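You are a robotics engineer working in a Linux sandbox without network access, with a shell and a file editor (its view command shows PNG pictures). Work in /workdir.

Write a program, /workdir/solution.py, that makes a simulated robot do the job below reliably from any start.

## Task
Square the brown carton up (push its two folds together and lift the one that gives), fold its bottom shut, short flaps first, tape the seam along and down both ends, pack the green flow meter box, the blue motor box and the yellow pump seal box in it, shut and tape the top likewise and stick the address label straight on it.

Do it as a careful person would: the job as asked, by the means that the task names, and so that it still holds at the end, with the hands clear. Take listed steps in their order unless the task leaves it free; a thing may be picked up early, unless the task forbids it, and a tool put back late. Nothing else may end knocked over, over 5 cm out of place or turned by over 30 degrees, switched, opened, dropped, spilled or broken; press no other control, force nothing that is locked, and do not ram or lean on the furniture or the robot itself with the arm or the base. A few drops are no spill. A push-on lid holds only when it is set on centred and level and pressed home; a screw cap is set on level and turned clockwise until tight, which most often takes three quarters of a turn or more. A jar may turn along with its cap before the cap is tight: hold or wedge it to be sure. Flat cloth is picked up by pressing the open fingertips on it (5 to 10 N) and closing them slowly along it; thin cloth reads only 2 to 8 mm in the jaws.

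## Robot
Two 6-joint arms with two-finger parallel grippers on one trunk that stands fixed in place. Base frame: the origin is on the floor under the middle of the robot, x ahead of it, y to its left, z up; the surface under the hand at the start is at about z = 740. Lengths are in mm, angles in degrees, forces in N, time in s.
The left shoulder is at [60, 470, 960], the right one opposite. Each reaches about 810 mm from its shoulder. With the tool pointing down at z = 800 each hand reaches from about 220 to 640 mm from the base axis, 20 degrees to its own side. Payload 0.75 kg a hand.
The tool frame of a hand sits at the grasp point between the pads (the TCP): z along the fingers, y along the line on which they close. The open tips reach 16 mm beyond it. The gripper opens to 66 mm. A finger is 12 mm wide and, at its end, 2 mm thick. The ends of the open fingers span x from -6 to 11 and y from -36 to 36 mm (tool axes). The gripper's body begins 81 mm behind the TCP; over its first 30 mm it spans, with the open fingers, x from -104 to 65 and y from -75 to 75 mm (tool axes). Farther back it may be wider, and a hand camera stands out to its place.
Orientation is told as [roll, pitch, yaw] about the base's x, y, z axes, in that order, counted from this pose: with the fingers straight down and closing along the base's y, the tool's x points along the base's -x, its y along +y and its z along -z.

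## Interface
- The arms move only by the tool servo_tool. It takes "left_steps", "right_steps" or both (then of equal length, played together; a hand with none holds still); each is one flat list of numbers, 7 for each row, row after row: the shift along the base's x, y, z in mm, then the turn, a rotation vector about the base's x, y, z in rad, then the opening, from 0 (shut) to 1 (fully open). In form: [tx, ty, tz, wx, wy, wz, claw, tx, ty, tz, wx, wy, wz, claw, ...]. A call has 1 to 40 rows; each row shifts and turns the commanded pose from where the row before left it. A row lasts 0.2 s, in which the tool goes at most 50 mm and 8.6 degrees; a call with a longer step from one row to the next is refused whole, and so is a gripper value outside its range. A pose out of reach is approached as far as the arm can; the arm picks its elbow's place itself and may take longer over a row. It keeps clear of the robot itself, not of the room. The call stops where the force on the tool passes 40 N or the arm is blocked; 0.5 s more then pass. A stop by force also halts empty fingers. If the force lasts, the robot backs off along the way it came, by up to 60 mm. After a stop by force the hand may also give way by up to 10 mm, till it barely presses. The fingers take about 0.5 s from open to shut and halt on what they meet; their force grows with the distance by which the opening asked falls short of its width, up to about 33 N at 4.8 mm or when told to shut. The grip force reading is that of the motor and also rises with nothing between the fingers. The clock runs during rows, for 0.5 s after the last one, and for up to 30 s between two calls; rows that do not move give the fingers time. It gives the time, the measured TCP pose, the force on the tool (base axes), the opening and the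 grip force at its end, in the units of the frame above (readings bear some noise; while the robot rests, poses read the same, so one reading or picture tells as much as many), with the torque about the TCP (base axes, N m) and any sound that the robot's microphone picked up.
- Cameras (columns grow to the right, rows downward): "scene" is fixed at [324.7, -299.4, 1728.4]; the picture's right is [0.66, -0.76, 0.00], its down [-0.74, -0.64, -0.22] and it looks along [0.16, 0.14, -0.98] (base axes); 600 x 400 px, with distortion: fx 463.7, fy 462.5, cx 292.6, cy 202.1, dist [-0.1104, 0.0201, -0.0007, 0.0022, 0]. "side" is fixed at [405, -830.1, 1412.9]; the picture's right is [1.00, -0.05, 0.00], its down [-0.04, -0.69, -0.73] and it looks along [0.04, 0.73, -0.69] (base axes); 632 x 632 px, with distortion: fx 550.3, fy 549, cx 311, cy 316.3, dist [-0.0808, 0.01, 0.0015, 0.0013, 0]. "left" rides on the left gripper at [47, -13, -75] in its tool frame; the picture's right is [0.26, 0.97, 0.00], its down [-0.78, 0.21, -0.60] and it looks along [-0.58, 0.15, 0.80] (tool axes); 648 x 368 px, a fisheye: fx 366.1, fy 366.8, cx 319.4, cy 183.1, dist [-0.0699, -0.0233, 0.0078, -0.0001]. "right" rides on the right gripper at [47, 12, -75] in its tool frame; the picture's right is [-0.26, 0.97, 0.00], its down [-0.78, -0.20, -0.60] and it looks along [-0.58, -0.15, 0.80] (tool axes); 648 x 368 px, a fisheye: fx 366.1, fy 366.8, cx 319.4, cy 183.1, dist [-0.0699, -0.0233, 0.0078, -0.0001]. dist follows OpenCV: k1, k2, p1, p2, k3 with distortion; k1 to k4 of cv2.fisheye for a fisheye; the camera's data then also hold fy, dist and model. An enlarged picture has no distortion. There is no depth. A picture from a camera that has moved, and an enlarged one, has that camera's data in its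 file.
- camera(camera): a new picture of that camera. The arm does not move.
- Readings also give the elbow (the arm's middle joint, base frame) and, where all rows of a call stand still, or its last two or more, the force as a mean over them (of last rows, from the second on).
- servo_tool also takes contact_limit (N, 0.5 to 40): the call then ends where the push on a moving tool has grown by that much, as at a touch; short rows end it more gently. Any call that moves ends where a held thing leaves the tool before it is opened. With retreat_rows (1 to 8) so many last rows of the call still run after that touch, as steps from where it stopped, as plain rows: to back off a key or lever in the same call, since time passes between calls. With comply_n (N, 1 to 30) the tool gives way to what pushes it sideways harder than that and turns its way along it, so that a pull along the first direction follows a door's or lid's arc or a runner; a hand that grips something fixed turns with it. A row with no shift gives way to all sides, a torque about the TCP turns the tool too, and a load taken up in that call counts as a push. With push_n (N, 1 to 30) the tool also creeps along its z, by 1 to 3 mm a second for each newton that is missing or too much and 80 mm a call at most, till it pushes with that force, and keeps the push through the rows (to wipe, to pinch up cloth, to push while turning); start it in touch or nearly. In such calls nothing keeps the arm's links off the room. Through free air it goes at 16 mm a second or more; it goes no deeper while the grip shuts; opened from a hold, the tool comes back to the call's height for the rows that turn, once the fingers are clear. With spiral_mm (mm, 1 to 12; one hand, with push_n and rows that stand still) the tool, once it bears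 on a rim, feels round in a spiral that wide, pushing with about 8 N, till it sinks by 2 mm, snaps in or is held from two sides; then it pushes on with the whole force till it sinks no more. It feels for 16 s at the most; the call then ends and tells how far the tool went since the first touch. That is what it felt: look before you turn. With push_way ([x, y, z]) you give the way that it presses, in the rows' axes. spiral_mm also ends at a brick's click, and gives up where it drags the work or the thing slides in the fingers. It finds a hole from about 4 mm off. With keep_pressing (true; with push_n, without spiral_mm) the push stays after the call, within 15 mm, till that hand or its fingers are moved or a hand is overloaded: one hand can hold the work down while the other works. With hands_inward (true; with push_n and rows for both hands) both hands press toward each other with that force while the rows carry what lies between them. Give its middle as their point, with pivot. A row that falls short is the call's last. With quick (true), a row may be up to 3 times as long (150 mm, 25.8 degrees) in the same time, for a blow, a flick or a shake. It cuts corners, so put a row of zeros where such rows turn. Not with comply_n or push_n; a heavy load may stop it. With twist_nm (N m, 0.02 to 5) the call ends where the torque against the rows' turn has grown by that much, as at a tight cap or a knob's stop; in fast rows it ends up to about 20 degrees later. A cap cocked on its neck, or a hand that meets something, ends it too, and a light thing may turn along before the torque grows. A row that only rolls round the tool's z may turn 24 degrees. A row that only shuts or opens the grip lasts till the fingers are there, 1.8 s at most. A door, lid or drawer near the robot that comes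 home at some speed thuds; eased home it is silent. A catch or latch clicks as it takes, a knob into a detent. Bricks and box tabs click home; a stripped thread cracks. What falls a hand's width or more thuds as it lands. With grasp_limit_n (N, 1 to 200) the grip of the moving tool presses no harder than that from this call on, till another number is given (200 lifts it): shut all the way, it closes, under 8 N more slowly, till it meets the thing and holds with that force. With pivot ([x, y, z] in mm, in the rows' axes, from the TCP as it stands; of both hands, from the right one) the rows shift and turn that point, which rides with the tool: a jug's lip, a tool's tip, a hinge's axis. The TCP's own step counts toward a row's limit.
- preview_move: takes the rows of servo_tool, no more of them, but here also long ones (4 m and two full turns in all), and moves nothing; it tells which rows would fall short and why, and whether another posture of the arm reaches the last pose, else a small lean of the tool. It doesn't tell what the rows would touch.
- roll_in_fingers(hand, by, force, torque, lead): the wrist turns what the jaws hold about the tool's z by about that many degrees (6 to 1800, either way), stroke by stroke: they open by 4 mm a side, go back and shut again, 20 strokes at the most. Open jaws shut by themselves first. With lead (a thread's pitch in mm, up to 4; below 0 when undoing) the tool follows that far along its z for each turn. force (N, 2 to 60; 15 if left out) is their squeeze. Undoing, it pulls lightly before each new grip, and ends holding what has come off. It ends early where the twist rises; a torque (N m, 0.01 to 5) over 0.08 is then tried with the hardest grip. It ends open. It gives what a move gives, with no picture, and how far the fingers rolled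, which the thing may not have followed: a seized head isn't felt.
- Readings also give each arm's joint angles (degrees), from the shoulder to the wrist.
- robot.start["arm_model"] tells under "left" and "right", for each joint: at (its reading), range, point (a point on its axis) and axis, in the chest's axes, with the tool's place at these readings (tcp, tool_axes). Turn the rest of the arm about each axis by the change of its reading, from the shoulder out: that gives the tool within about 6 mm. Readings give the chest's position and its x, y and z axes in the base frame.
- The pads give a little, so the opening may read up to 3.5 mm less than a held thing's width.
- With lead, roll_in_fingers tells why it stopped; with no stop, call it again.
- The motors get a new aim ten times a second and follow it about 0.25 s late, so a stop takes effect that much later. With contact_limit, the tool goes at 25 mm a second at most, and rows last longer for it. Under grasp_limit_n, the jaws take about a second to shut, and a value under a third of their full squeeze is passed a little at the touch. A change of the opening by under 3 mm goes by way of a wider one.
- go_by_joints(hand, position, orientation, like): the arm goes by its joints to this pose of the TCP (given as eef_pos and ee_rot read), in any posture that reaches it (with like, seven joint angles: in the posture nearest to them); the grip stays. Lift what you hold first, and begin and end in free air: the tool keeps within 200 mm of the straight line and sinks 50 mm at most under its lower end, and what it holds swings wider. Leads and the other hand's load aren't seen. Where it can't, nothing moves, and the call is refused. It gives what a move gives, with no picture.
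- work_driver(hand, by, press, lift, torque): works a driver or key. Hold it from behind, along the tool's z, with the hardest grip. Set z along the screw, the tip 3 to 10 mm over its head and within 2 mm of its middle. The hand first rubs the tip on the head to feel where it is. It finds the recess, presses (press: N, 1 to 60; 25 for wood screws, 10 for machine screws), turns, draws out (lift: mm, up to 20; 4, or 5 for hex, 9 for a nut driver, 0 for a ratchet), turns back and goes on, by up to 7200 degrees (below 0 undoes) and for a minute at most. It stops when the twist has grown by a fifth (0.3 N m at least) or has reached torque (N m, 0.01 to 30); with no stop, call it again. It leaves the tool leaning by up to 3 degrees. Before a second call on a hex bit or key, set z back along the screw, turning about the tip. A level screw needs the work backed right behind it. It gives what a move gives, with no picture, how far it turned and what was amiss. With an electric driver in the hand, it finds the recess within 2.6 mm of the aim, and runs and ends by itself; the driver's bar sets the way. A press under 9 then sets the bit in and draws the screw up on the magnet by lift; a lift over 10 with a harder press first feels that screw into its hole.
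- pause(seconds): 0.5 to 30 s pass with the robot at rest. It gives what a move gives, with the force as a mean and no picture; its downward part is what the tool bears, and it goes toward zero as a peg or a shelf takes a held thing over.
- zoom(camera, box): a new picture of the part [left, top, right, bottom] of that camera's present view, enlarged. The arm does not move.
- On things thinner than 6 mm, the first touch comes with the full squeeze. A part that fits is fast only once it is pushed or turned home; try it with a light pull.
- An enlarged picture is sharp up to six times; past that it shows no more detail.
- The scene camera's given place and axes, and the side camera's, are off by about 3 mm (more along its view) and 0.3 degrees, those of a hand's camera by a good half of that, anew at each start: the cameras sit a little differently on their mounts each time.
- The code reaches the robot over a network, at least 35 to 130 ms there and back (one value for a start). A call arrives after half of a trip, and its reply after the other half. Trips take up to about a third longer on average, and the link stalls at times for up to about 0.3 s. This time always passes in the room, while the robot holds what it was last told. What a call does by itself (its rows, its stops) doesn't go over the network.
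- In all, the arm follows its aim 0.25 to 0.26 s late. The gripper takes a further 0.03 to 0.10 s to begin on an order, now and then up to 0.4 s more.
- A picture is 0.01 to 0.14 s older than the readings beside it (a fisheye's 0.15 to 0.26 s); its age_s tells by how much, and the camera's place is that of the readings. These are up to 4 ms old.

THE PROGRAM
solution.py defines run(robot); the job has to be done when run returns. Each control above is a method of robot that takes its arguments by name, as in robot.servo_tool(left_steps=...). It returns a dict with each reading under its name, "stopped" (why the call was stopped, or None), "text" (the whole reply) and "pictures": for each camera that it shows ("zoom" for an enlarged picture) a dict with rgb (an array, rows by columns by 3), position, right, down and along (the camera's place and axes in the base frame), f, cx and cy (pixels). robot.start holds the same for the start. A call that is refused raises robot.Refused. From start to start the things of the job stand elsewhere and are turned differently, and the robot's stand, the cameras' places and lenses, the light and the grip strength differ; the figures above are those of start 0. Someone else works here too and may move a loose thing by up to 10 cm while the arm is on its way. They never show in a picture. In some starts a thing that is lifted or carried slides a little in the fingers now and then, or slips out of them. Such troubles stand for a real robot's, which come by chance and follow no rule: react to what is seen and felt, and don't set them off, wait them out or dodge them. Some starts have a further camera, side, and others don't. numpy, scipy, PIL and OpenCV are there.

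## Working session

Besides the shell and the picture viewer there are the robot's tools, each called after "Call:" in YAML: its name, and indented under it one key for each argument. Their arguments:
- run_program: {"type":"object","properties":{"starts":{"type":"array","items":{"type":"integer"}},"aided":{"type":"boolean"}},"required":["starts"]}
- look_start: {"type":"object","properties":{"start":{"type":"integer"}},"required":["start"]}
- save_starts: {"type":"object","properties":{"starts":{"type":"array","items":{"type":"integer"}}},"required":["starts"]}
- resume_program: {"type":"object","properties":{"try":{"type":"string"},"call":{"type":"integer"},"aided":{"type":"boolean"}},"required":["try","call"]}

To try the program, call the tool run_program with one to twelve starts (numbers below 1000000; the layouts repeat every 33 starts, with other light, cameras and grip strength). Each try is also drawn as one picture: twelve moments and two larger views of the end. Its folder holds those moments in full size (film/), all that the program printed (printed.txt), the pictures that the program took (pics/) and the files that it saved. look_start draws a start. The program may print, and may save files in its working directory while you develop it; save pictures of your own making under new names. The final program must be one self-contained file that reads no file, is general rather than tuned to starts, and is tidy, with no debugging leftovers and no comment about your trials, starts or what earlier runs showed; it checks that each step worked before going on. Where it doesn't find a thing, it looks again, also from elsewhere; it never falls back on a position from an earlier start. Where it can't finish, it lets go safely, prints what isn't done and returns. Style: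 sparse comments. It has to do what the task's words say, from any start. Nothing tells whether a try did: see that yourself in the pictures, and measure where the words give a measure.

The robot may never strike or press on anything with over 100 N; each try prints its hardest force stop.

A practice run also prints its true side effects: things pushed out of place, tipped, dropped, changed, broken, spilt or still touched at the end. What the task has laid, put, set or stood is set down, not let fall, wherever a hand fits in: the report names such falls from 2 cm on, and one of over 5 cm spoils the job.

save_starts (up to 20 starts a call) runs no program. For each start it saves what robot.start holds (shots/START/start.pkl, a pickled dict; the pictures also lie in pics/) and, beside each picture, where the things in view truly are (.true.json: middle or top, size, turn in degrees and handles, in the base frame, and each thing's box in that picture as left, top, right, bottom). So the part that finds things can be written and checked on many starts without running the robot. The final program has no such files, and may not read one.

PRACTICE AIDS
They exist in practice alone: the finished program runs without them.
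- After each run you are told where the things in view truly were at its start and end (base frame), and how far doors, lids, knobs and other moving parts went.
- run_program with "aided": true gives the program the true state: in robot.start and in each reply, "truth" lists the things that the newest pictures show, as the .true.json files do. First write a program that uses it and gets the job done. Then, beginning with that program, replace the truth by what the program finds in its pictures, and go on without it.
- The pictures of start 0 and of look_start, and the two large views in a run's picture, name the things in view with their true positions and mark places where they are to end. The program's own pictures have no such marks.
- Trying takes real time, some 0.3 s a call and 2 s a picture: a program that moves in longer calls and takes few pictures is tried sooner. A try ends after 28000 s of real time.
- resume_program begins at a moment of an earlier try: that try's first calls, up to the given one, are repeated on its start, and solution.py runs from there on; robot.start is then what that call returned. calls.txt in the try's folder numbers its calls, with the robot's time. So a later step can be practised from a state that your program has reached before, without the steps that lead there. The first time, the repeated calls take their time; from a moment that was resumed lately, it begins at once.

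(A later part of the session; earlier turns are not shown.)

View /workdir/v/a.png

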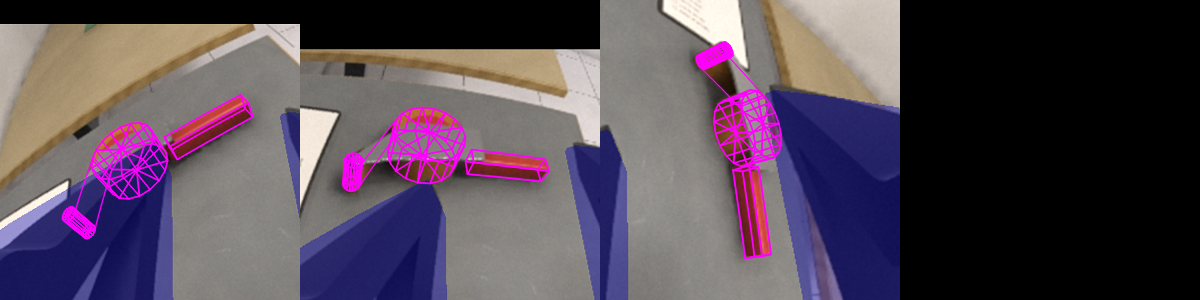

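```bash
cd /workdir; ls; cat stop.txt; wc -l src/*.py main.py
```

```text
__pycache__
chk.py
d1.txt
d2.txt
d3.txt
d_0.txt
d_16.txt
d_24.txt
d_8.txt
dev.py
devsol.py
dry.py
e1.py
e2.py
e3.py
e4.py
e5.py
e6.py
e7.py
ed1.py
ed2.py
ed3.py
ed4.py
ends.py
eng.py
ex.py
exp_grip.py
exp_gun.py
exp_long.py
exp_overbend.py
exp_pop.py
exp_pop2.py
fitk.py
inject.txt
lay.pkl
lib.py
log.pkl
main.py
main_080.py
main_old.py
mk
mklay.py
pics
py
rl
runs
sh.py
shots
solution.py
src
st
st.py
start0
stats.py
stop.txt
sub.py
t1.py
t10.py
t11.py
t12.py
t13.py
t14.py
t15.py
t16.py
t17.py
t18.py
t19.py
t2.py
t20.py
t21.py
t22.py
t23.py
t24.py
t25.py
t26.py
t27.py
t28.py
t29.py
t3.py
t30.py
t31.py
t32.py
t33.py
t34.py
t4.py
t40.py
t41.py
t42.py
t43.py
t44.py
t45.py
t46.py
t47.py
t5.py
t50.py
t51.py
t52.py
t53.py
t54.py
t55.py
t56.py
t57.py
t58.py
t6.py
t60.py
t61.py
t62.py
t7.py
t8.py
t9.py
tab.py
truthof.py
v
square
   159 src/a_geometry.py
   259 src/b_arms.py
   179 src/c_sight.py
   174 src/d_things.py
   164 src/e_eyes.py
   301 src/f_boxes.py
   262 src/g_flat.py
   266 src/h_flaps.py
   244 src/i_tape.py
   126 src/j_label.py
   109 src/k_job.py
  2243 main.py
  4486 total
```

```bash
cd /workdir; cat src/i_tape.py
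```

```text
# ---------------------------------------------------------------- the tape

DOWN = 54.0                                             # how far the tape runs down the ends
GUN_GRASP = Pose((-40, -17, -5), down(0, 47, 180))      # the handle's tail bears against the hand
GUN_HOLD = Pose(GUN_GRASP.p, turn(Y, -4) @ GUN_GRASP.R)
GUN_PARTS = {"roll": Block(Pose(ROLL), (106, 106, 58)), "handle": Block(Pose(HANDLE), (128, 28, 30)),
             "nose": Block(Pose((118, -34, 0)), (72, 60, 58))}


class Taper(Folder):
    def lay_gun(self, pose):
        self.gun = pose
        self.things.update({name: Block(pose @ part.pose, part.size) for name, part in GUN_PARTS.items()})

    def hold_gun(self, grasp):
        self.held[self.right] = "gun", Block(grasp.inverse(), NONE)
        points = np.vstack([part.points() for part in GUN_PARTS.values()])
        self.right.take_up(grasp.local(points), 3.5, grasp.local(ROLLER))

    def gun_grasp(self, gun):
        """At the handle, twisted a little where the hand lacks room; the jaws then turn the gun."""
        blocks = self.obstacles(*GUN_PARTS)[2:] + [PLATFORM]
        for twist in (0, 4, -4, 8, -8, 12, -12, 16, -16):
            pose = gun @ Pose(GUN_GRASP.p, turn(Z, twist) @ GUN_GRASP.R)
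            way = [self.right.ik(pose + Z * up) for up in (0, 45, 90)]
            reached = all(q is not None and self.right.slack(q) > 4 and q[3] * way[0][3] > 0 for q in way)
            if reached and clearance(pose.world(self.right.cloud(JAW)), blocks) > 2:
                return pose
        return None

    def handy_place(self, home):
        """Where near its home the gun can be taken."""
        shifts = sorted(itertools.product(range(-45, 46, 15), range(-45, 46, 15), [0]), key=norm)
        for shift, yaw in itertools.product(shifts, (np.clip(home.yaw, -10, 15), 5)):
            place = level(*home.p + shift, yaw)
            if all(self.gun_grasp(place + off) for off in (NONE, X * 8, -X * 8, Y * 8, -Y * 8)):
                return place
        raise Trouble("the right hand does not reach the tape gun")

    def find_gun(self):
        self.lay_gun(self.search(lambda views: find_gun(self.masked(views)), self.gun.p, "the tape gun"))

    def slide_gun(self, place):
        """Takes the lying gun by its handle from above and slides it to the place."""
        arm, blocks = self.right, self.obstacles(*GUN_PARTS)
        poses = [self.gun.toward(place, t) for t in np.linspace(0, 1, 7)]
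        ways = [list(itertools.takewhile(lambda p: min(self.fits(arm, p + Z * up, blocks) for up in (0, 60)) > 3,
                                         [pose @ Pose((x, HANDLE[1], 2), down(head, tilt, roll)) for pose in poses]))
                for x in (-60, -100) for head, tilt in ((0, 5), (0, 25), (180, 15)) for roll in (0, 180)]
        way = max(ways, key=len)
        if len(way) < 2:
            raise Trouble("the right hand does not reach the tape gun")
        self.send(arm, Aim(way[0] + Z * 60, JAW))
        self.fly(arm, Aim(way[0] + Z * 40), within=3)
        self.go(arm, Aim(way[0]), speed=70)
        if self.grip(arm, 0) > 15:
            self.go(arm, [Aim(pose + Z * 2) for pose in way], speed=80)
        self.grip(arm, JAW)
        self.fly(arm, Aim(arm.goal + Z * 60))
        self.lay_gun(poses[len(way) - 1])

    def take_gun(self):
        arm = self.right
        for _ in range(5):
            self.rest(arm)
            self.find_gun()
            was, pose = self.gun, self.gun_grasp(self.gun)
            if pose is None:
                self.gun_home = self.gun_home or was
                self.slide_gun(self.handy_place(self.gun_home))
                continue
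            self.send(arm, Aim(pose + Z * 90, JAW))
            views = self.masked(self.look(arm))
            self.gun = find_gun(views[-1:], was) or find_gun(views, was) or was + Z * 100
            pose = self.gun_grasp(self.gun)
            if pose is None or norm(self.gun.p - was.p) > 25:
                continue
            self.gun_home = self.gun_home or self.gun
            self.send(arm, Aim(pose + Z * 50), *GUN_PARTS)
            self.fly(arm, Aim(pose + Z * 40), within=2.5)
            self.go(arm, Aim(pose), speed=70)
            if 17 < self.grip(arm, 0) < 27:
                self.hold_gun(GUN_HOLD)
                self.gun_taken = pose
                for name in GUN_PARTS:
                    del self.things[name]
                self.fly(arm, [Aim(pose + Z * 8), Aim(pose + Z * 16), Aim(pose + Z * 90)], speed=80)
                return
            self.grip(arm, JAW)
            self.fly(arm, Aim(pose + Z * 90))
        raise Trouble("the right hand does not get hold of the tape gun")

    def see_gun(self):
        """Finds from the left hand's picture how the gun sits in the right. False if it does not show there."""
        grasp = self.held[self.right][1].pose.inverse()

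        def pose(x):
            return self.right.pose @ grasp.inverse() @ Pose(grasp.p) @ nudge(x) @ Pose(-grasp.p)

        found = fit([self.view("left")], lambda x: gun_model(pose(x)), np.zeros(6), (7, 1, 3, 1.2, 6, 0.6),
                    (40, 28, 18, 12, 7, 4, 4))
        if found.share > 0.35 and found.length > 120:
            self.hold_gun(pose(found.x).inverse() @ self.right.pose)
            return True
        return False

    def feel_gun(self):
        """With the roller on the carton, the hand's height tells how the gun sits in it."""
        gun = self.right.pose @ self.held[self.right][1].pose
        high = gun(*ROLLER)[2] - self.carton(0, 0, TOP + WHEEL)[2]
        self.hold_gun((gun - Z * np.clip(high, -12, 12)).inverse() @ self.right.pose)

    def regrip_gun(self):
        """Stands the gun on its roller beyond the far end, and runs the fingers down its handle."""
        arm, place = self.right, (END + WHEEL + 35, TABLE + WHEEL - TOP - self.carton.p[2], 12)
        self.hold_gun(GUN_HOLD)
        self.go(arm, self.roller(*place, 0, 2), speed=25, contact_limit=14)
        self.grip(arm, 28)
        self.go(arm, self.roller(*place, 0, 3), speed=50)
        if not 17 < self.grip(arm, 0) < 27:
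            raise Slipped("the tape gun slipped out of the fingers")
        self.fly(arm, self.roller(place[0], 20, 11))

    def put_gun(self):
        arm, pose = self.right, self.gun_taken
        self.send(arm, Aim(pose + Z * 60), speed=170)
        self.fly(arm, Aim(pose + Z * 25), within=3)
        self.go(arm, Aim(pose + Z * 14), speed=40)
        self.go(arm, Aim(pose, None, -Z * 2), speed=20, contact_limit=14)
        self.release(arm, JAW)
        self.lay_gun(self.gun)
        self.fly(arm, Aim(pose + Z * 90), speed=100)

    def roller(self, u, w, lean, push=0, press=0, aside=0):
        """The roller's axis over the seam, w above the top, the handle leaning toward the near end."""
        box = self.carton
        R = box.R @ turn(Y, -lean) @ np.column_stack([-Z, X, -Y])
        gun = Pose(box(u, aside, TOP + w) - R @ ROLLER, R)
        return Aim(gun @ self.held[self.right][1].pose.inverse(), None, box.u * push - Z * press)

    def roll(self, way, push, press=0, aside=0):
        """Presses the roller on at the first (u, w, lean) and rolls on."""
        self.go(self.right, [self.roller(*place, push, press, aside) for place in way], speed=25)

    def unrolled(self):
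        """How often the tape has been heard to unroll since this was last asked, counted anew after each snap."""
        heard, self.heard = self.heard, ""
        return [piece.count("rip") for piece in heard.split("snap")]

    def start_strip(self):
        """Rolls the tape up the far end, while the left hand holds the long flaps down."""
        left, right, roller, far, box = self.left, self.right, self.roller, END + WHEEL, self.carton
        self.send(right, roller(far + 35, 30, 13), speed=170)
        self.approach(left=over_seam(box, 75, JAW, aside=15))
        self.see_gun()
        self.glide(over_seam(box, 55, JAW), roller(far + 30, 20, 11), within=3)
        self.go(left, [over_seam(box, 40), over_seam(box, 15, JAW, 6), over_seam(box, 0, 50, 11)], speed=60)
        for tries in range(4):
            self.see_gun()
            self.fly(right, [roller(far + 28, -DOWN, 10), roller(far + 16, -DOWN, 10)], within=2.5)
            self.unrolled()
            self.roll([(far, -DOWN, 10), (far, -3, 10)], -min(4.7 + 0.6 * (tries + len(self.strips)), 6), aside=-2)
            if self.unrolled()[-1]:
                return
            self.fly(right, [Aim(right.goal + box.u * 20), roller(far + 30, 20, 11)], within=3)
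            if not self.see_gun():
                self.regrip_gun()
        raise Trouble("the tape does not stick")

    def lay_strip(self):
        """One strip from the far end over the seam to the near end. False if it did not stick all along."""
        left, right, roller, far, box = self.left, self.right, self.roller, END + WHEEL, self.carton
        self.start_strip()
        self.go(right, [roller(far, 10, 11, -3), roller(far - 4, 22, 12, -1), roller(END - 8, 22, 13, -0.5)], speed=30)
        self.roll([(END - 12, WHEEL, 14)], -1, 6.5, aside=2)
        self.feel_gun()
        self.roll([(END - 12, WHEEL, 14), (45, WHEEL, 15)], -1, 7, aside=2)
        self.fly(left, [over_seam(box, 25), over_seam(box, 40, aside=110), beside_seam(box, 30, aside=40),
                        beside_seam(box, 15)])
        self.go(left, beside_seam(box, force=12), speed=60)
        self.roll([(35, WHEEL, 17), (-92, WHEEL, 40)], -1.5, 7, aside=3)
        self.go(right, [roller(-END - 4, WHEEL, 42, -2, 3), roller(-far - 8, 6, 46, -2, 1), roller(-far - 14, -8, 51, -1, 1),
                        roller(-far - 8, -19, 54, 0, 1)], speed=35)
        stuck = min(self.unrolled()) >= 7
        self.roll([(-far, -21, 55), (-far, 2 - DOWN, 55)], 4.6, 1, aside=4)
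        stuck &= self.unrolled()[0] > 0 and right.pose.p[2] - right.goal.p[2] < 15
        for out in range(25, 170, 20):
            self.go(right, roller(-far - out, min(-46 + out * 0.6, 20), 45), speed=50)
            if self.heard.rfind("snap") > self.heard.rfind("rip"):
                break
        self.glide([beside_seam(box, 25), beside_seam(box, 60, aside=100)], [roller(-far - 70, 40, 40), roller(-far - 30, 90, 30)])
        self.stand(box, (90, 90, 90, 90))
        return stuck

    def taped(self, box, glare=True):
        """Whether both sides of the seam are redder than the card, or glare, from end to end."""
        strip, card = (box.world(grid(np.arange(-100, 101, 4), (-v, v), TOP)) for v in (7, 55))
        shown = np.zeros(strip.shape[:2])
        for view in self.look():
            red, light = (view.of(image, strip) - np.nanmedian(view.of(image, card))
                          for image in (view.redness, np.log(view.light)))
            shown = np.fmax(shown, red / 0.2 + np.maximum(light, 0) / 0.3 * glare)
        return (shown < 0.45).sum(0).max() <= 4

    def turn_over(self):
        for _ in range(4):
            self.rest()
            self.see_carton()
            x, y, yaw = *self.carton.p[:2], self.carton.yaw
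            bottom_up = level(x, y, TABLE + LONG_HINGE + FLAP, yaw)
            if not self.taped(bottom_up, glare=not self.upright):
                self.stand(level(x, y, TABLE + TOP, yaw), (0, 0, 0, 0))
                return
            self.stand(bottom_up, (90, 90, 90, 90))
            self.settle()
            self.roll_over()
        raise Trouble("the carton does not turn over")

    def tape(self):
        for _ in range(5):
            if self.gun_home:
                self.return_gun()
            self.settle()
            if self.strips and (any(self.strips) or len(self.strips) > 2) and self.taped(self.carton):
                self.strips = []
                return
            if len(self.strips) < 4:
                self.take_gun()
                self.strips.append(self.lay_strip())
        raise Trouble("the tape does not hold the flaps")

    def return_gun(self):
        for _ in range(4):
            if self.right in self.held:
                self.rest(self.left)
                self.put_gun()
            self.rest()
            self.find_gun()
            if norm(self.gun.p - self.gun_home.p) < 22 and abs(wrap(self.gun.yaw - self.gun_home.yaw)) < 12:
                self.gun_home = None
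                return
            self.slide_gun(self.gun_home)
        raise Trouble("the tape gun does not get back to its place")
```

```bash
cd /workdir; cat src/d_things.py src/k_job.py; cat devsol.py; cat dev.py
```

```text
# ---------------------------------------------------------------- the things

LONG, SHORT, CARD, FLAP = 105.0, 80.0, 3.5, 81.5     # half the inner length and width, thickness, flap length
LONG_HINGE, SHORT_HINGE = 50.5, 47.2                 # above the middle of the walls
TOP, END = LONG_HINGE + CARD, LONG + CARD            # the outer faces
FLAT = 2.3                                           # the angle between the walls of the flat carton
BOXES = {"green": (95.0, 48.0, 38.0), "yellow": (75.0, 52.0, 28.0), "blue": (50.0, 50.0, 40.0)}
LABEL, FEEDER_TOP = (100.0, 76.0), TABLE + 75
ROLL, ROLLER, HANDLE, WHEEL = vec(36.5, 9.5, 0), vec(141.5, -50.5, 0), vec(-90.5, -17, 0), 12.0
PLATFORM = Block(Pose((-115, 0, 700)), (600, 1400, 270))
BACK = Block(Pose((665, 0, TABLE), turn(Y, 20)) @ Pose((50, 0, 140)), (100, 2000, 280))
EDGE = 285.0                                         # the table begins no farther away than this
TABLE_TOP = Block(Pose((700, 0, TABLE - 100)), (1000, 3000, 200))


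def carton(shear=0, upper=(0, 0, 0, 0), lower=(0, 0, 0, 0)):
    """Outer faces about the middle of the walls. Flaps, inward from upright: +v, far, -v, near; None leaves one out."""
    side = vec(sin(shear), cos(shear), 0) * SHORT
    corners = [side - X * LONG, side + X * LONG, X * LONG - side, -X * LONG - side]
    quads = []
    for i, (a, b) in enumerate(zip(corners, corners[1:] + corners[:1])):
        along = unit(b - a)
        out = np.cross(Z, along)
        hinge = SHORT_HINGE if i % 2 else LONG_HINGE
        quads.append(vec(a - Z * hinge, b - Z * hinge, b + Z * hinge, a + Z * hinge) + out * CARD)
        for up, angle in ((Z, upper[i]), (-Z, lower[i])):
            if angle is not None:
                flap, face = (up * cos(angle) - out * sin(angle)) * FLAP, out * cos(angle) + up * sin(angle)
                c, d = a + along * 2, b - along * 2
                quads.append(vec(c, d, d + flap, c + flap) + up * hinge + face * CARD)
    return np.array(quads)


def panels(pose, flaps, inward=False):
    """The walls and upper flaps as blocks, thickened away from the side on which the hand is."""
    blocks = []
    for quad in pose.world(carton(0, flaps, (None,) * 4)):
        along, up = quad[1] - quad[0], quad[3] - quad[0]
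        R = axes(np.cross(along, up), up)
        blocks.append(Block(Pose(quad.mean(0) - R[:, 2] * (-20 if inward else 20 - CARD), R), (norm(along), norm(up), 40)))
    return blocks


def lying(base, angle):
    """The middle of a carton that lies on the wall whose middle is over base, its bottom flaps toward -v."""
    return base @ Pose((SHORT * cos(angle), 0, CARD + SHORT * sin(angle)), turn(X, 90))


def disc(middle, radius, height):
    ring = vec(*[(cos(a), sin(a), 0) for a in range(0, 361, 20)]) * radius + middle
    up = Z * height / 2
    sides = [(a - up, b - up, b + up, a + up) for a, b in zip(ring, ring[1:])]
    return vec(*sides, *[(middle + s, *(ring[i:i + 3] + s)) for i in range(0, 18, 2) for s in (up, -up)])


WEB = vec([[84, 32, -25], [131, -56, -25], [131, -56, 25], [84, 32, 25]])
GUN = [(disc(ROLL + Z * 26, 36, 2), "red"), (cuboid((125, 24, 28), HANDLE), "red"),
       (np.vstack([disc(ROLL, 53, 50), disc(ROLLER, WHEEL, 50), WEB]), "tape")]

# the gun on its wrong face, its back or its roller; how far and over which edge it is tipped toward its right face
Lie = namedtuple("Lie", "pose tip edge")
FALLEN = [Lie(Pose((0, 0, -2), turn(Y, -4) @ turn(X, 180)), 80, -62),
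          Lie(Pose((0, 0, 20), turn(Y, -21) @ turn(X, -90)), 60, -29),
          Lie(Pose((0, 0, 18), turn(Y, -6) @ turn(X, 90)), -60, 29)]
FLAT_GUN = Lie(Pose(NONE), 0, 0)


def gun_model(pose):
    return [(pose.world(quads), colour) for quads, colour in GUN]


def box_model(colour, size, x):
    return [(level(x[0], x[1], TABLE + size[2] / 2, x[2]).world(cuboid(size)), colour)]


def lying_model(x):
    return [(lying(level(x[0], x[1], TABLE, x[2]), x[3]).world(carton(90 - x[3])), "brown")]


def label_model(x):
    return [(level(*x).world(cuboid((*LABEL, 0))[:1]), "white")]


def best_fit(views, model, guesses, spread, **options):
    return max((fit(views, model, guess, spread, **options) for guess in guesses), key=lambda f: f.share * f.length)


def each_and_all(views):
    return [views] + [[view] for view in sorted(views, key=lambda v: v.pose.w[2])] * (len(views) > 1)


def fit_box(views, colour, guesses, likely):
    """The box on whichever face fits best, and its fit."""
    a, b, c = BOXES[colour]
    fits = [(best_fit(views, lambda x: box_model(colour, size, x), guesses, (20, 20, 25)), size)
            for size in ((a, b, c), (a, c, b), (b, c, a))]
    found, size = max(fits, key=lambda f: f[0].share + 0.2 * (f[1] == tuple(likely)))
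    return Block(level(*found.x[:2], TABLE + size[2] / 2, found.x[2]), size), found


def find_box(views, colour, near=None):
    """The box as a Block, or None."""
    for some in each_and_all(views) * bool(near):
        found = fit(some, lambda x: box_model(colour, near.size, x), (*near.pose.p[:2], near.pose.yaw), (20, 20, 20))
        if found.share > 0.7 and found.length > 90:
            return Block(level(*found.x[:2], near.pose.p[2], found.x[2]), near.size)
    for some in each_and_all(views):
        for _, middle, _, yaw in [p for p in blobs(some, colour, TABLE + 25, 7) if 500 < p[0] < 14000][:2]:
            box, found = fit_box(some, colour, [(*middle, yaw + d) for d in range(0, 180, 30)], BOXES[colour])
            if found.share > 0.55 and found.length > 90:
                return box
    return None


def find_flat(views):
    """x, y, yaw and wall angle of the flat carton, or None."""
    for some in each_and_all(views):
        patches = [p for narrow in (3, 25) for p in blobs(some, "brown", TABLE + 8, 3, narrow)[:1] if p[0] > 25000]
        for _, middle, _, yaw in patches:
            yaws = [wrap(yaw + d + 70, 180) - 70 for d in (0, -15, 15, 90)]
            guesses = [(middle[0] - 80 * cos(a), middle[1] - 80 * sin(a), a, FLAT) for a in yaws]
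            found = best_fit(views, lying_model, guesses, (40, 40, 20, 0.5), spans=(50, 40, 30, 20, 12, 7, 4))
            if found.share > 0.55 and found.length > 450:
                return found.x
    return None


def brown_places(views, z, yaw):
    """Guesses of x, y and yaw from the large brown patches in each picture."""
    return [(*middle, yaw + d) for view in views for area, middle, _, _ in blobs([view], "brown", z, 3)[:1]
            for d in (0, -25, 25, -55, 55, 90) if area > 15000]


def find_gun(views, near=None):
    """The pose of the lying tape gun, or None. With near, only there."""
    for some in each_and_all(views):
        guesses = [(*near.p[:2], near.yaw)] if near else [
            (*(middle - (turn(Z, a) @ ROLL)[:2]), a) for area, middle, sides, _ in blobs(some, "red", TABLE + 56, 3)[:3]
            if area > 1500 and sides[0] < 100 for a in range(-180, 180, 15)]
        if guesses:
            found = best_fit(some, lambda x: gun_model(level(x[0], x[1], TABLE + 29, x[2])), guesses, (20, 20, 15))
            pose = level(found.x[0], found.x[1], TABLE + 29, found.x[2])
            handle = seen(some, "red", pose.world(grid(np.arange(-140, -35, 10), [HANDLE[1]], 14)))
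            if found.share > 0.45 and found.length > 200 and np.nansum(handle) > 2.5:
                return pose
    return None


def find_fallen_gun(views):
    """Where the gun lies and in which of its other ways, or None."""
    for some in each_and_all(views):
        fits = []
        for lie in FALLEN:
            handle = lie.pose(*HANDLE)
            for area, middle, sides, yaw in blobs(some, "red", TABLE + 35 + handle[2], 3)[:4]:
                if area > 1200 and sides[0] > 70:
                    guesses = [(*(middle - (turn(Z, a) @ handle)[:2]), a) for a in (yaw, yaw + 180)]
                    fits.append((best_fit(some, lambda x: gun_model(level(*x[:2], TABLE + 29, x[2]) @ lie.pose)[1:],
                                          guesses, (25, 25, 15), spans=(40, 24, 16, 10, 6, 4, 4)), lie))
        found, lie = max(fits, key=lambda f: f[0].share * f[0].length, default=(Fit(None, 0, 0), None))
        if found.share > 0.45 and found.length > 250:
            return level(*found.x[:2], TABLE + 29, found.x[2]), lie
    return None


def find_label(views):
    """The label on its feeder, with u pointing into the feeder, or None."""
    for some in each_and_all(views):
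        for _, middle, _, yaw in [p for p in blobs(some, "white", FEEDER_TOP, 9) if 4000 < p[0] < 10500][:3]:
            found = best_fit(some, label_model, [(*middle, FEEDER_TOP, yaw + d) for d in (0, 90)], (15, 15, 0.5, 15))
            if found.share > 0.6 and found.length > 200:
                return level(*found.x[:3], wrap(found.x[3], 180))
    return None

# ---------------------------------------------------------------- the job

class Job(Labeller):
    def __init__(self, robot):
        super().__init__(robot)
        self.held, self.carton, self.shear, self.pushed, self.strips = {}, None, 0.0, set(), []
        self.gun_home = self.last_carried = None
        self.leeway = dict.fromkeys(BOXES, -2)      # the least gap at which a hand goes for a box

    def survey(self):
        self.things["unknown"] = Block(Pose((500, 0, TABLE + 40)), (600, 2000, 80))
        self.rest()
        flat = self.search(lambda views: find_flat(self.steepest(views)), vec(430, -200, TABLE), "the carton")
        views = self.look()
        boxes = {colour: box for colour in BOXES for box in [find_box(self.steepest(views), colour)] if box}
        middle = (level(flat[0], flat[1], TABLE, flat[2]) @ MIDDLE).p
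        tours = {arm: self.outlooks(arm, middle + Y * (70 - 30 * arm.side), 7) for arm in self.both}
        for stops in zip(*tours.values()):
            self.sweep({arm: self.route(arm, q) for arm, q in zip(tours, stops)})
            self.wait(0.5)
            views += [self.view(hand) for hand in HANDS]
        self.rest()
        now = self.search(lambda some: find_flat(self.steepest(some)), middle, "the carton")
        again = self.steepest(self.look())
        shifts = [norm(box.pose.p - (find_box(again, c, box) or box).pose.p) for c, box in boxes.items()]
        if max(shifts + [norm(now[:2] - flat[:2])]) > 10:
            raise Trouble("something has moved")
        found = self.calibrate(views, flat, boxes)
        if not found:
            raise Trouble("the cameras' pictures do not agree")
        self.base, self.angle = level(*found.x[:2], TABLE, found.x[2]), FLAT
        self.see_lying(FLAT)
        self.lay_gun(self.search(find_gun, vec(440, -580, TABLE), "the tape gun"))
        self.lay_label(self.search(find_label, vec(540, 130, FEEDER_TOP), "the label"))
        views = self.look()
        for colour in BOXES:
            self.see_box(colour, views)
        del self.things["unknown"]

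    def pack_all(self):
        self.settle()
        for _ in range(3):
            if max(self.flaps[::2]) > -18:
                self.splay()
                self.settle()
        self.pack()

    def recover(self):
        """Takes the hands back from wherever they stopped, and sets down what they hold."""
        for arm, (name, _) in list(self.held.items()):
            if name == "carton" and arm.width > 0.5:
                self.go(arm, Aim(arm.pose - Z * 25, None, -Z * 2), speed=40)
            if name == "carton" or name != "label" and arm.width < 8:
                self.lose(arm, 40)
                if name == "gun":
                    self.lay_gun(level(*arm.pose.p[:2], TABLE + 29, 0))
        for arm in self.both:
            if arm.pose.p[2] < self.skyline() + 40 and np.abs(arm.joints - REST).max() > 4:
                back = arm.lean(arm.pose @ Pose(-Z * 30) + Z * 15)
                self.fly(arm, [Aim(back), Aim(arm.lean(back + Z * 80))], speed=80)
        for arm in self.both + self.both[:1]:
            with contextlib.suppress(Trouble):
                if arm not in self.held:
                    self.rest(arm)
        for arm, (name, _) in list(self.held.items()):
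            if name == "gun":
                self.put_gun()
            elif name in BOXES:
                self.put(arm, self.origin, JAW)
        self.rest()

    def give_up(self):
        if self.held.get(self.left, [""])[0] == "label":
            self.send(self.left, label_pinch(self.label, self.held[self.left][1], 10, 40))
            self.go(self.left, label_pinch(self.label, self.held[self.left][1], 10, 8), speed=40)
            self.release(self.left, 26)
        self.recover()

    def attempt(self, step):
        """Runs the step, and again after a trouble. Gives the last trouble, or None."""
        for _ in range(5):
            try:
                return step()
            except Exception as error:
                trouble = error
            for _ in range(2):
                    self.recover()
                    break
        return trouble

    def steps(self):
        return [("finding the things", self.survey), ("squaring the carton", self.square_up),
                ("standing it up", self.stand_up), ("shutting the bottom", self.shut), ("taping the bottom", self.tape),
                ("turning the carton over", self.turn_over), ("packing", self.pack_all), ("shutting the top", self.shut),
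                ("taping the top", self.tape), ("sticking the label on", self.stick_label)]


def run(robot):
    job = Job(robot)
    steps = job.steps()
    for i, (_, step) in enumerate(steps):
        trouble = job.attempt(step)
        if trouble:
                job.give_up()
            print("Stopped: %s. Not done: %s." % (trouble, ", ".join(name for name, _ in steps[i:])))
            return
import sys; sys.path.insert(0,'/workdir')
from dev import *
STOP=open('/workdir/stop.txt').read().strip()
TRIES=3
NAMES='survey square stand shut1 tape1 flip pack shut2 tape2 label'.split()
class D(DevMixin,Job):
    def attempt(s,step):
        n=[]
        def f():
            try: return step()
            except (Trouble,s.robot.Refused) as e:
                w=[f'{x.name}:{x.lineno}' for x in traceback.extract_tb(e.__traceback__)][1:5]
                log('TROUBLE',repr(e)[:200],*w); print('%.0fs'%s.robot.t,str(e)[:90],w[1:3]); s.look(); n.append(1)
                if len(n)>=TRIES: raise SystemError('enough')
                raise
        return super().attempt(f)
def run(robot):
    s,name=D.begin(robot); S=[f for _,f in s.steps()]
    for n,f in list(zip(NAMES,S))[NAMES.index(name)+1 if name else 0:]:
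        try: bad=s.attempt(f)
        except Exception as e:
            log(traceback.format_exc()); print(n,repr(e)[:200],[f.lineno for f in traceback.extract_tb(e.__traceback__)][1:6]); s.look(); return
        if bad: print('GAVE UP',n); log('GAVE UP',n); return
        s.mark(n)
        if n==STOP: s.look(); return
import sys,os,glob,pickle,time,traceback
sys.path.insert(0,'/workdir')
os.environ.setdefault('OMP_NUM_THREADS','1')
import numpy as np, cv2
import main
from main import *
np.set_printoptions(precision=1,suppress=True,linewidth=200)
def I(v): return ' '.join('%.0f'%x for x in np.ravel(v))
def log(*a):
    with open('log.txt','a') as f: print(*a,file=f)
class Proxy:
    def __init__(s,r): s.r=r; s.n=0; s.last=r.start; s.truth={}; s.fresh={}; s.t=r.start['t']; s.hook=None
    def __getattr__(s,k):
        if k in('Refused','start'): return getattr(s.r,k)
        def f(**kw):
            s.n+=1; o=getattr(s.r,k)(**kw)
            if 'left_width' in o: s.last=o; s.t=o['t']
            s.fresh={t['name'].replace('brown carton ','').replace('brown carton','C'):t for t in o.get('truth',[])}; s.truth.update(s.fresh)
            return o
        return f
def key(L): return np.array([L['t'],*L['left_eef_pos'],*L['right_eef_pos']])
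def slim(v):
    w=copy.copy(v); w.maps={}; w.hue=w.strength=w.light=w.redness=None; w.clear=v.clear.astype(np.uint8); return w
def fat(w):
    v=View(w.name,w.data,w.grey); v.__dict__.update({k:x for k,x in w.__dict__.items() if x is not None and k!='maps'}); v.clear=w.clear.astype(np.float32); return v
def true_gun(T,w):
    g=T['red tape gun']; d=unit(np.array(g['centre'])-g['handles'][0]); z=unit(w-d*(w@d)); x=turn(z,-10.4)@d
    return Pose(g['centre'],np.column_stack([x,np.cross(z,x),z]))
class DevMixin:
    quiet=False
    def tstr(s):
        T=s.robot.fresh; o=[]
        if 'C' in T and 'back wall' in T:
            c=(np.array(T['C']['centre'])+T['back wall']['centre'])/2; o.append(f"c {I(c)} y{T['C']['yaw']:.0f} t{T['C']['tilt']}")
        elif 'C' in T: o.append(f"C {I(T['C']['centre'])} y{T['C']['yaw']:.0f}")
        for k in sorted(T):
            if 'now' in T[k] and (('flap' in k and abs(T[k]['now'])>2) or k=='left wall'): o.append(''.join(w[0] for w in k.split()[:2])+'=%.0f'%T[k]['now'])
        if 'red tape gun' in T and s.right in s.held and s.held[s.right][0]=='gun' and 'C' in T and 'back wall' in T and T['red tape gun']['tilt']>60:
            B=level(*c,wrap(T['C']['yaw']+30,180)-30); E=s.right.pose@s.held[s.right][1].pose; G=true_gun(T,E.w)
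            f=lambda G,B:I([*(B.local(G(*ROLLER))-(0,0,TOP)),np.degrees(np.arctan2(G.u@B.u,-G.u[2])),np.degrees(np.arcsin(G.w[2]))])
            o=[x for x in o if not x.endswith('=90') and x[:2]!='lw']+['G',f(G,B),'est',f(E,s.carton)]
        for k in T:
            if 'label' in k and 'feeder' not in k and s.left in s.held and s.held[s.left][0]=='label': o=[x for x in o if not x.endswith('=90') and x[:2]!='lw']+['LB',I(T[k]['centre']),'y%.0f t%.0f'%(T[k]['yaw'],T[k]['tilt'])]
        return ' '.join(o)
    def play(s,tracks,**o):
        goal={a:a.fk(t[-1][0]) for a,t in tracks.items()}
        if s.robot.t-getattr(s,'t0',0)>450: raise SystemError('stage too long')
        try: ok=super().play(tracks,**o)
        finally:
            st=sys._getframe(1)
            while st.f_back and st.f_code.co_name in('move','go','glide','fly','sweep','travel','send','grip','touch','rest','play') or st.f_code.co_filename.endswith('dev.py'): st=st.f_back
            log(f"#{s.robot.n} {s.robot.t:.0f}s {st.f_code.co_name}:{st.f_lineno}",*[f"{a.hand[0].upper()} {I(goal[a].p)} e {I(a.pose.p-goal[a].p)} r{norm(between(goal[a].R,a.pose.R)):.0f} w{a.width:.0f} f{norm(vec(*s.robot.last[a.hand+'_force'])):.0f}"+(f" F {I(tracks[a][-1][2])}" if norm(tracks[a][-1][2]) else '')+' |' for a in tracks],s.tstr(),'STOP '+s.robot.last['stopped'][:150] if s.robot.last['stopped'] else '',*re.findall('heard.*',s.robot.last['text']))
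        return ok
    def view(s,name):
        v=super().view(name); os.makedirs('views',exist_ok=True)
        v.est=dict(carton=s.carton,flaps=getattr(s,'flaps',None),right=s.right.pose,left=s.left.pose,held={a.hand:h for a,h in s.held.items()})
        pickle.dump((slim(v),s.robot.fresh),open(f'views/{s.robot.n:03d}_{name}.pkl','wb')); return v
    def fit_carton(s,views):
        t=time.process_time(); f,p=super().fit_carton(views); log('  fit',sys._getframe(1).f_code.co_name,'%.2f %.0f'%(f.share,f.length),I(f.x),'%.1fs'%(time.process_time()-t),'|',s.tstr()); return f,p
    def see_lying(s,*a):
        super().see_lying(*a); log('  lying',I([*s.base.p[:2],s.base.yaw,s.angle]),'|',s.tstr())
    def unrolled(s):
        r=super().unrolled(); log('  rips',r); return r
    def see_gun(s):
        r=super().see_gun(); log('  see_gun',r,'%.0f'%(GUN_GRASP.p[0]-s.held[s.right][1].pose.inverse().p[0]),s.tstr()); return r
    def roll(s,*a,**k):
        if getattr(s,'inject','')==('top' if s.upright else 'bottom'):
            s.inject=''; s.grip(s.right,27); s.wait(.5); s.grip(s.right,0); log('INJECTED')
        return super().roll(*a,**k)
    def label_in_hand(s,h):
        r=super().label_in_hand(h); log('  label in hand',r and I([*r.p,r.yaw])); return r
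    def stuck_label(s):
        r=super().stuck_label(); log('  stuck label',r and I([*s.carton.local(r.p),r.yaw-s.carton.yaw])); return r
    def uncovered(s,*a):
        r=super().uncovered(*a); r and log('  uncovered',a[0]); return r
    def taped(s,*a,**k):
        r=super().taped(*a,**k); log('  taped',r); return r
    def lay_strip(s):
        r=super().lay_strip(); log('  stuck',r); return r
    def mark(s,name):
        s.wait(.5); r=s.robot; s.robot=None
        pickle.dump((s.__dict__,r.n,name),open('/workdir/st/'+'_'.join('%.1f'%x for x in key(r.last))+'.pk2','wb')); s.robot=r
        s.t0=r.t; log('MARK',name,r.n,'t %.0f'%r.t)
    @classmethod
    def begin(cls,robot):
        r=Proxy(robot)
        if robot.start['t']==0:
            s=cls(r)
            for l in open('/workdir/inject.txt'):
                k,what=l.split()
                if norm(vec(*pickle.load(open(f'/workdir/shots/{k}/start.pkl','rb'))['left_eef_pos'])-robot.start['left_eef_pos'])<1: s.inject=what
            return s,None
        f=min(glob.glob('/workdir/st/*.pk2'),key=lambda f:np.abs(np.array([float(x) for x in os.path.basename(f)[:-4].split('_')])-key(robot.start)).sum())
        s=cls.__new__(cls); s.__dict__,r.n,name=pickle.load(open(f,'rb')); s.robot=r; s.__dict__.setdefault('gun_home',None); s.__dict__.setdefault('last_carried',None); s.__dict__.setdefault('strips',[]); s.__dict__.setdefault('leeway',dict.fromkeys(BOXES,-2)); s.__dict__.setdefault('pushed',{'long','short'}); s.t0=r.t; s.carton and s.stand(s.carton,s.flaps); log('RESUME',name,f,key(robot.start)); return s,name
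def views_of(run,lo=0,hi=999):
    V=[]; T={}
    for f in sorted(glob.glob(f'/workdir/runs/{run}/views/*.pkl')):
        if lo<=int(os.path.basename(f)[:3])<=hi:
            w,t=pickle.load(open(f,'rb')); v=fat(w); v.n=int(os.path.basename(f)[:3]); v.truth=t; V.append(v); T.update(t)
    return V,T
def draw(v,M=(),box=None,rad=200,size=400,mask=True):
    im=v.data['rgb'][:,:,::-1].copy(); k=1; o=np.zeros(2)
    if mask: im[v.clear<.5]=(im[v.clear<.5]*.6+(70,0,0)).astype(np.uint8)
    if box is not None:
        c=v.project(np.array([box],float))[0]; r=rad*v.data['f']/norm(np.array(box)-v.pose.p); k=size/(2*r); o=c-r
        im=cv2.warpAffine(im,np.array([[k,0,-k*o[0]],[0,k,-k*o[1]]]),(size,size),flags=cv2.INTER_CUBIC)
    for Q,_ in M:
        for poly in v.project(rims(Q)).reshape(len(Q),-1,2): cv2.polylines(im,[((poly-o)*k*8).astype(np.int32)],True,(255,0,255),1,cv2.LINE_AA,3)
    return im
from lib import sheet
```

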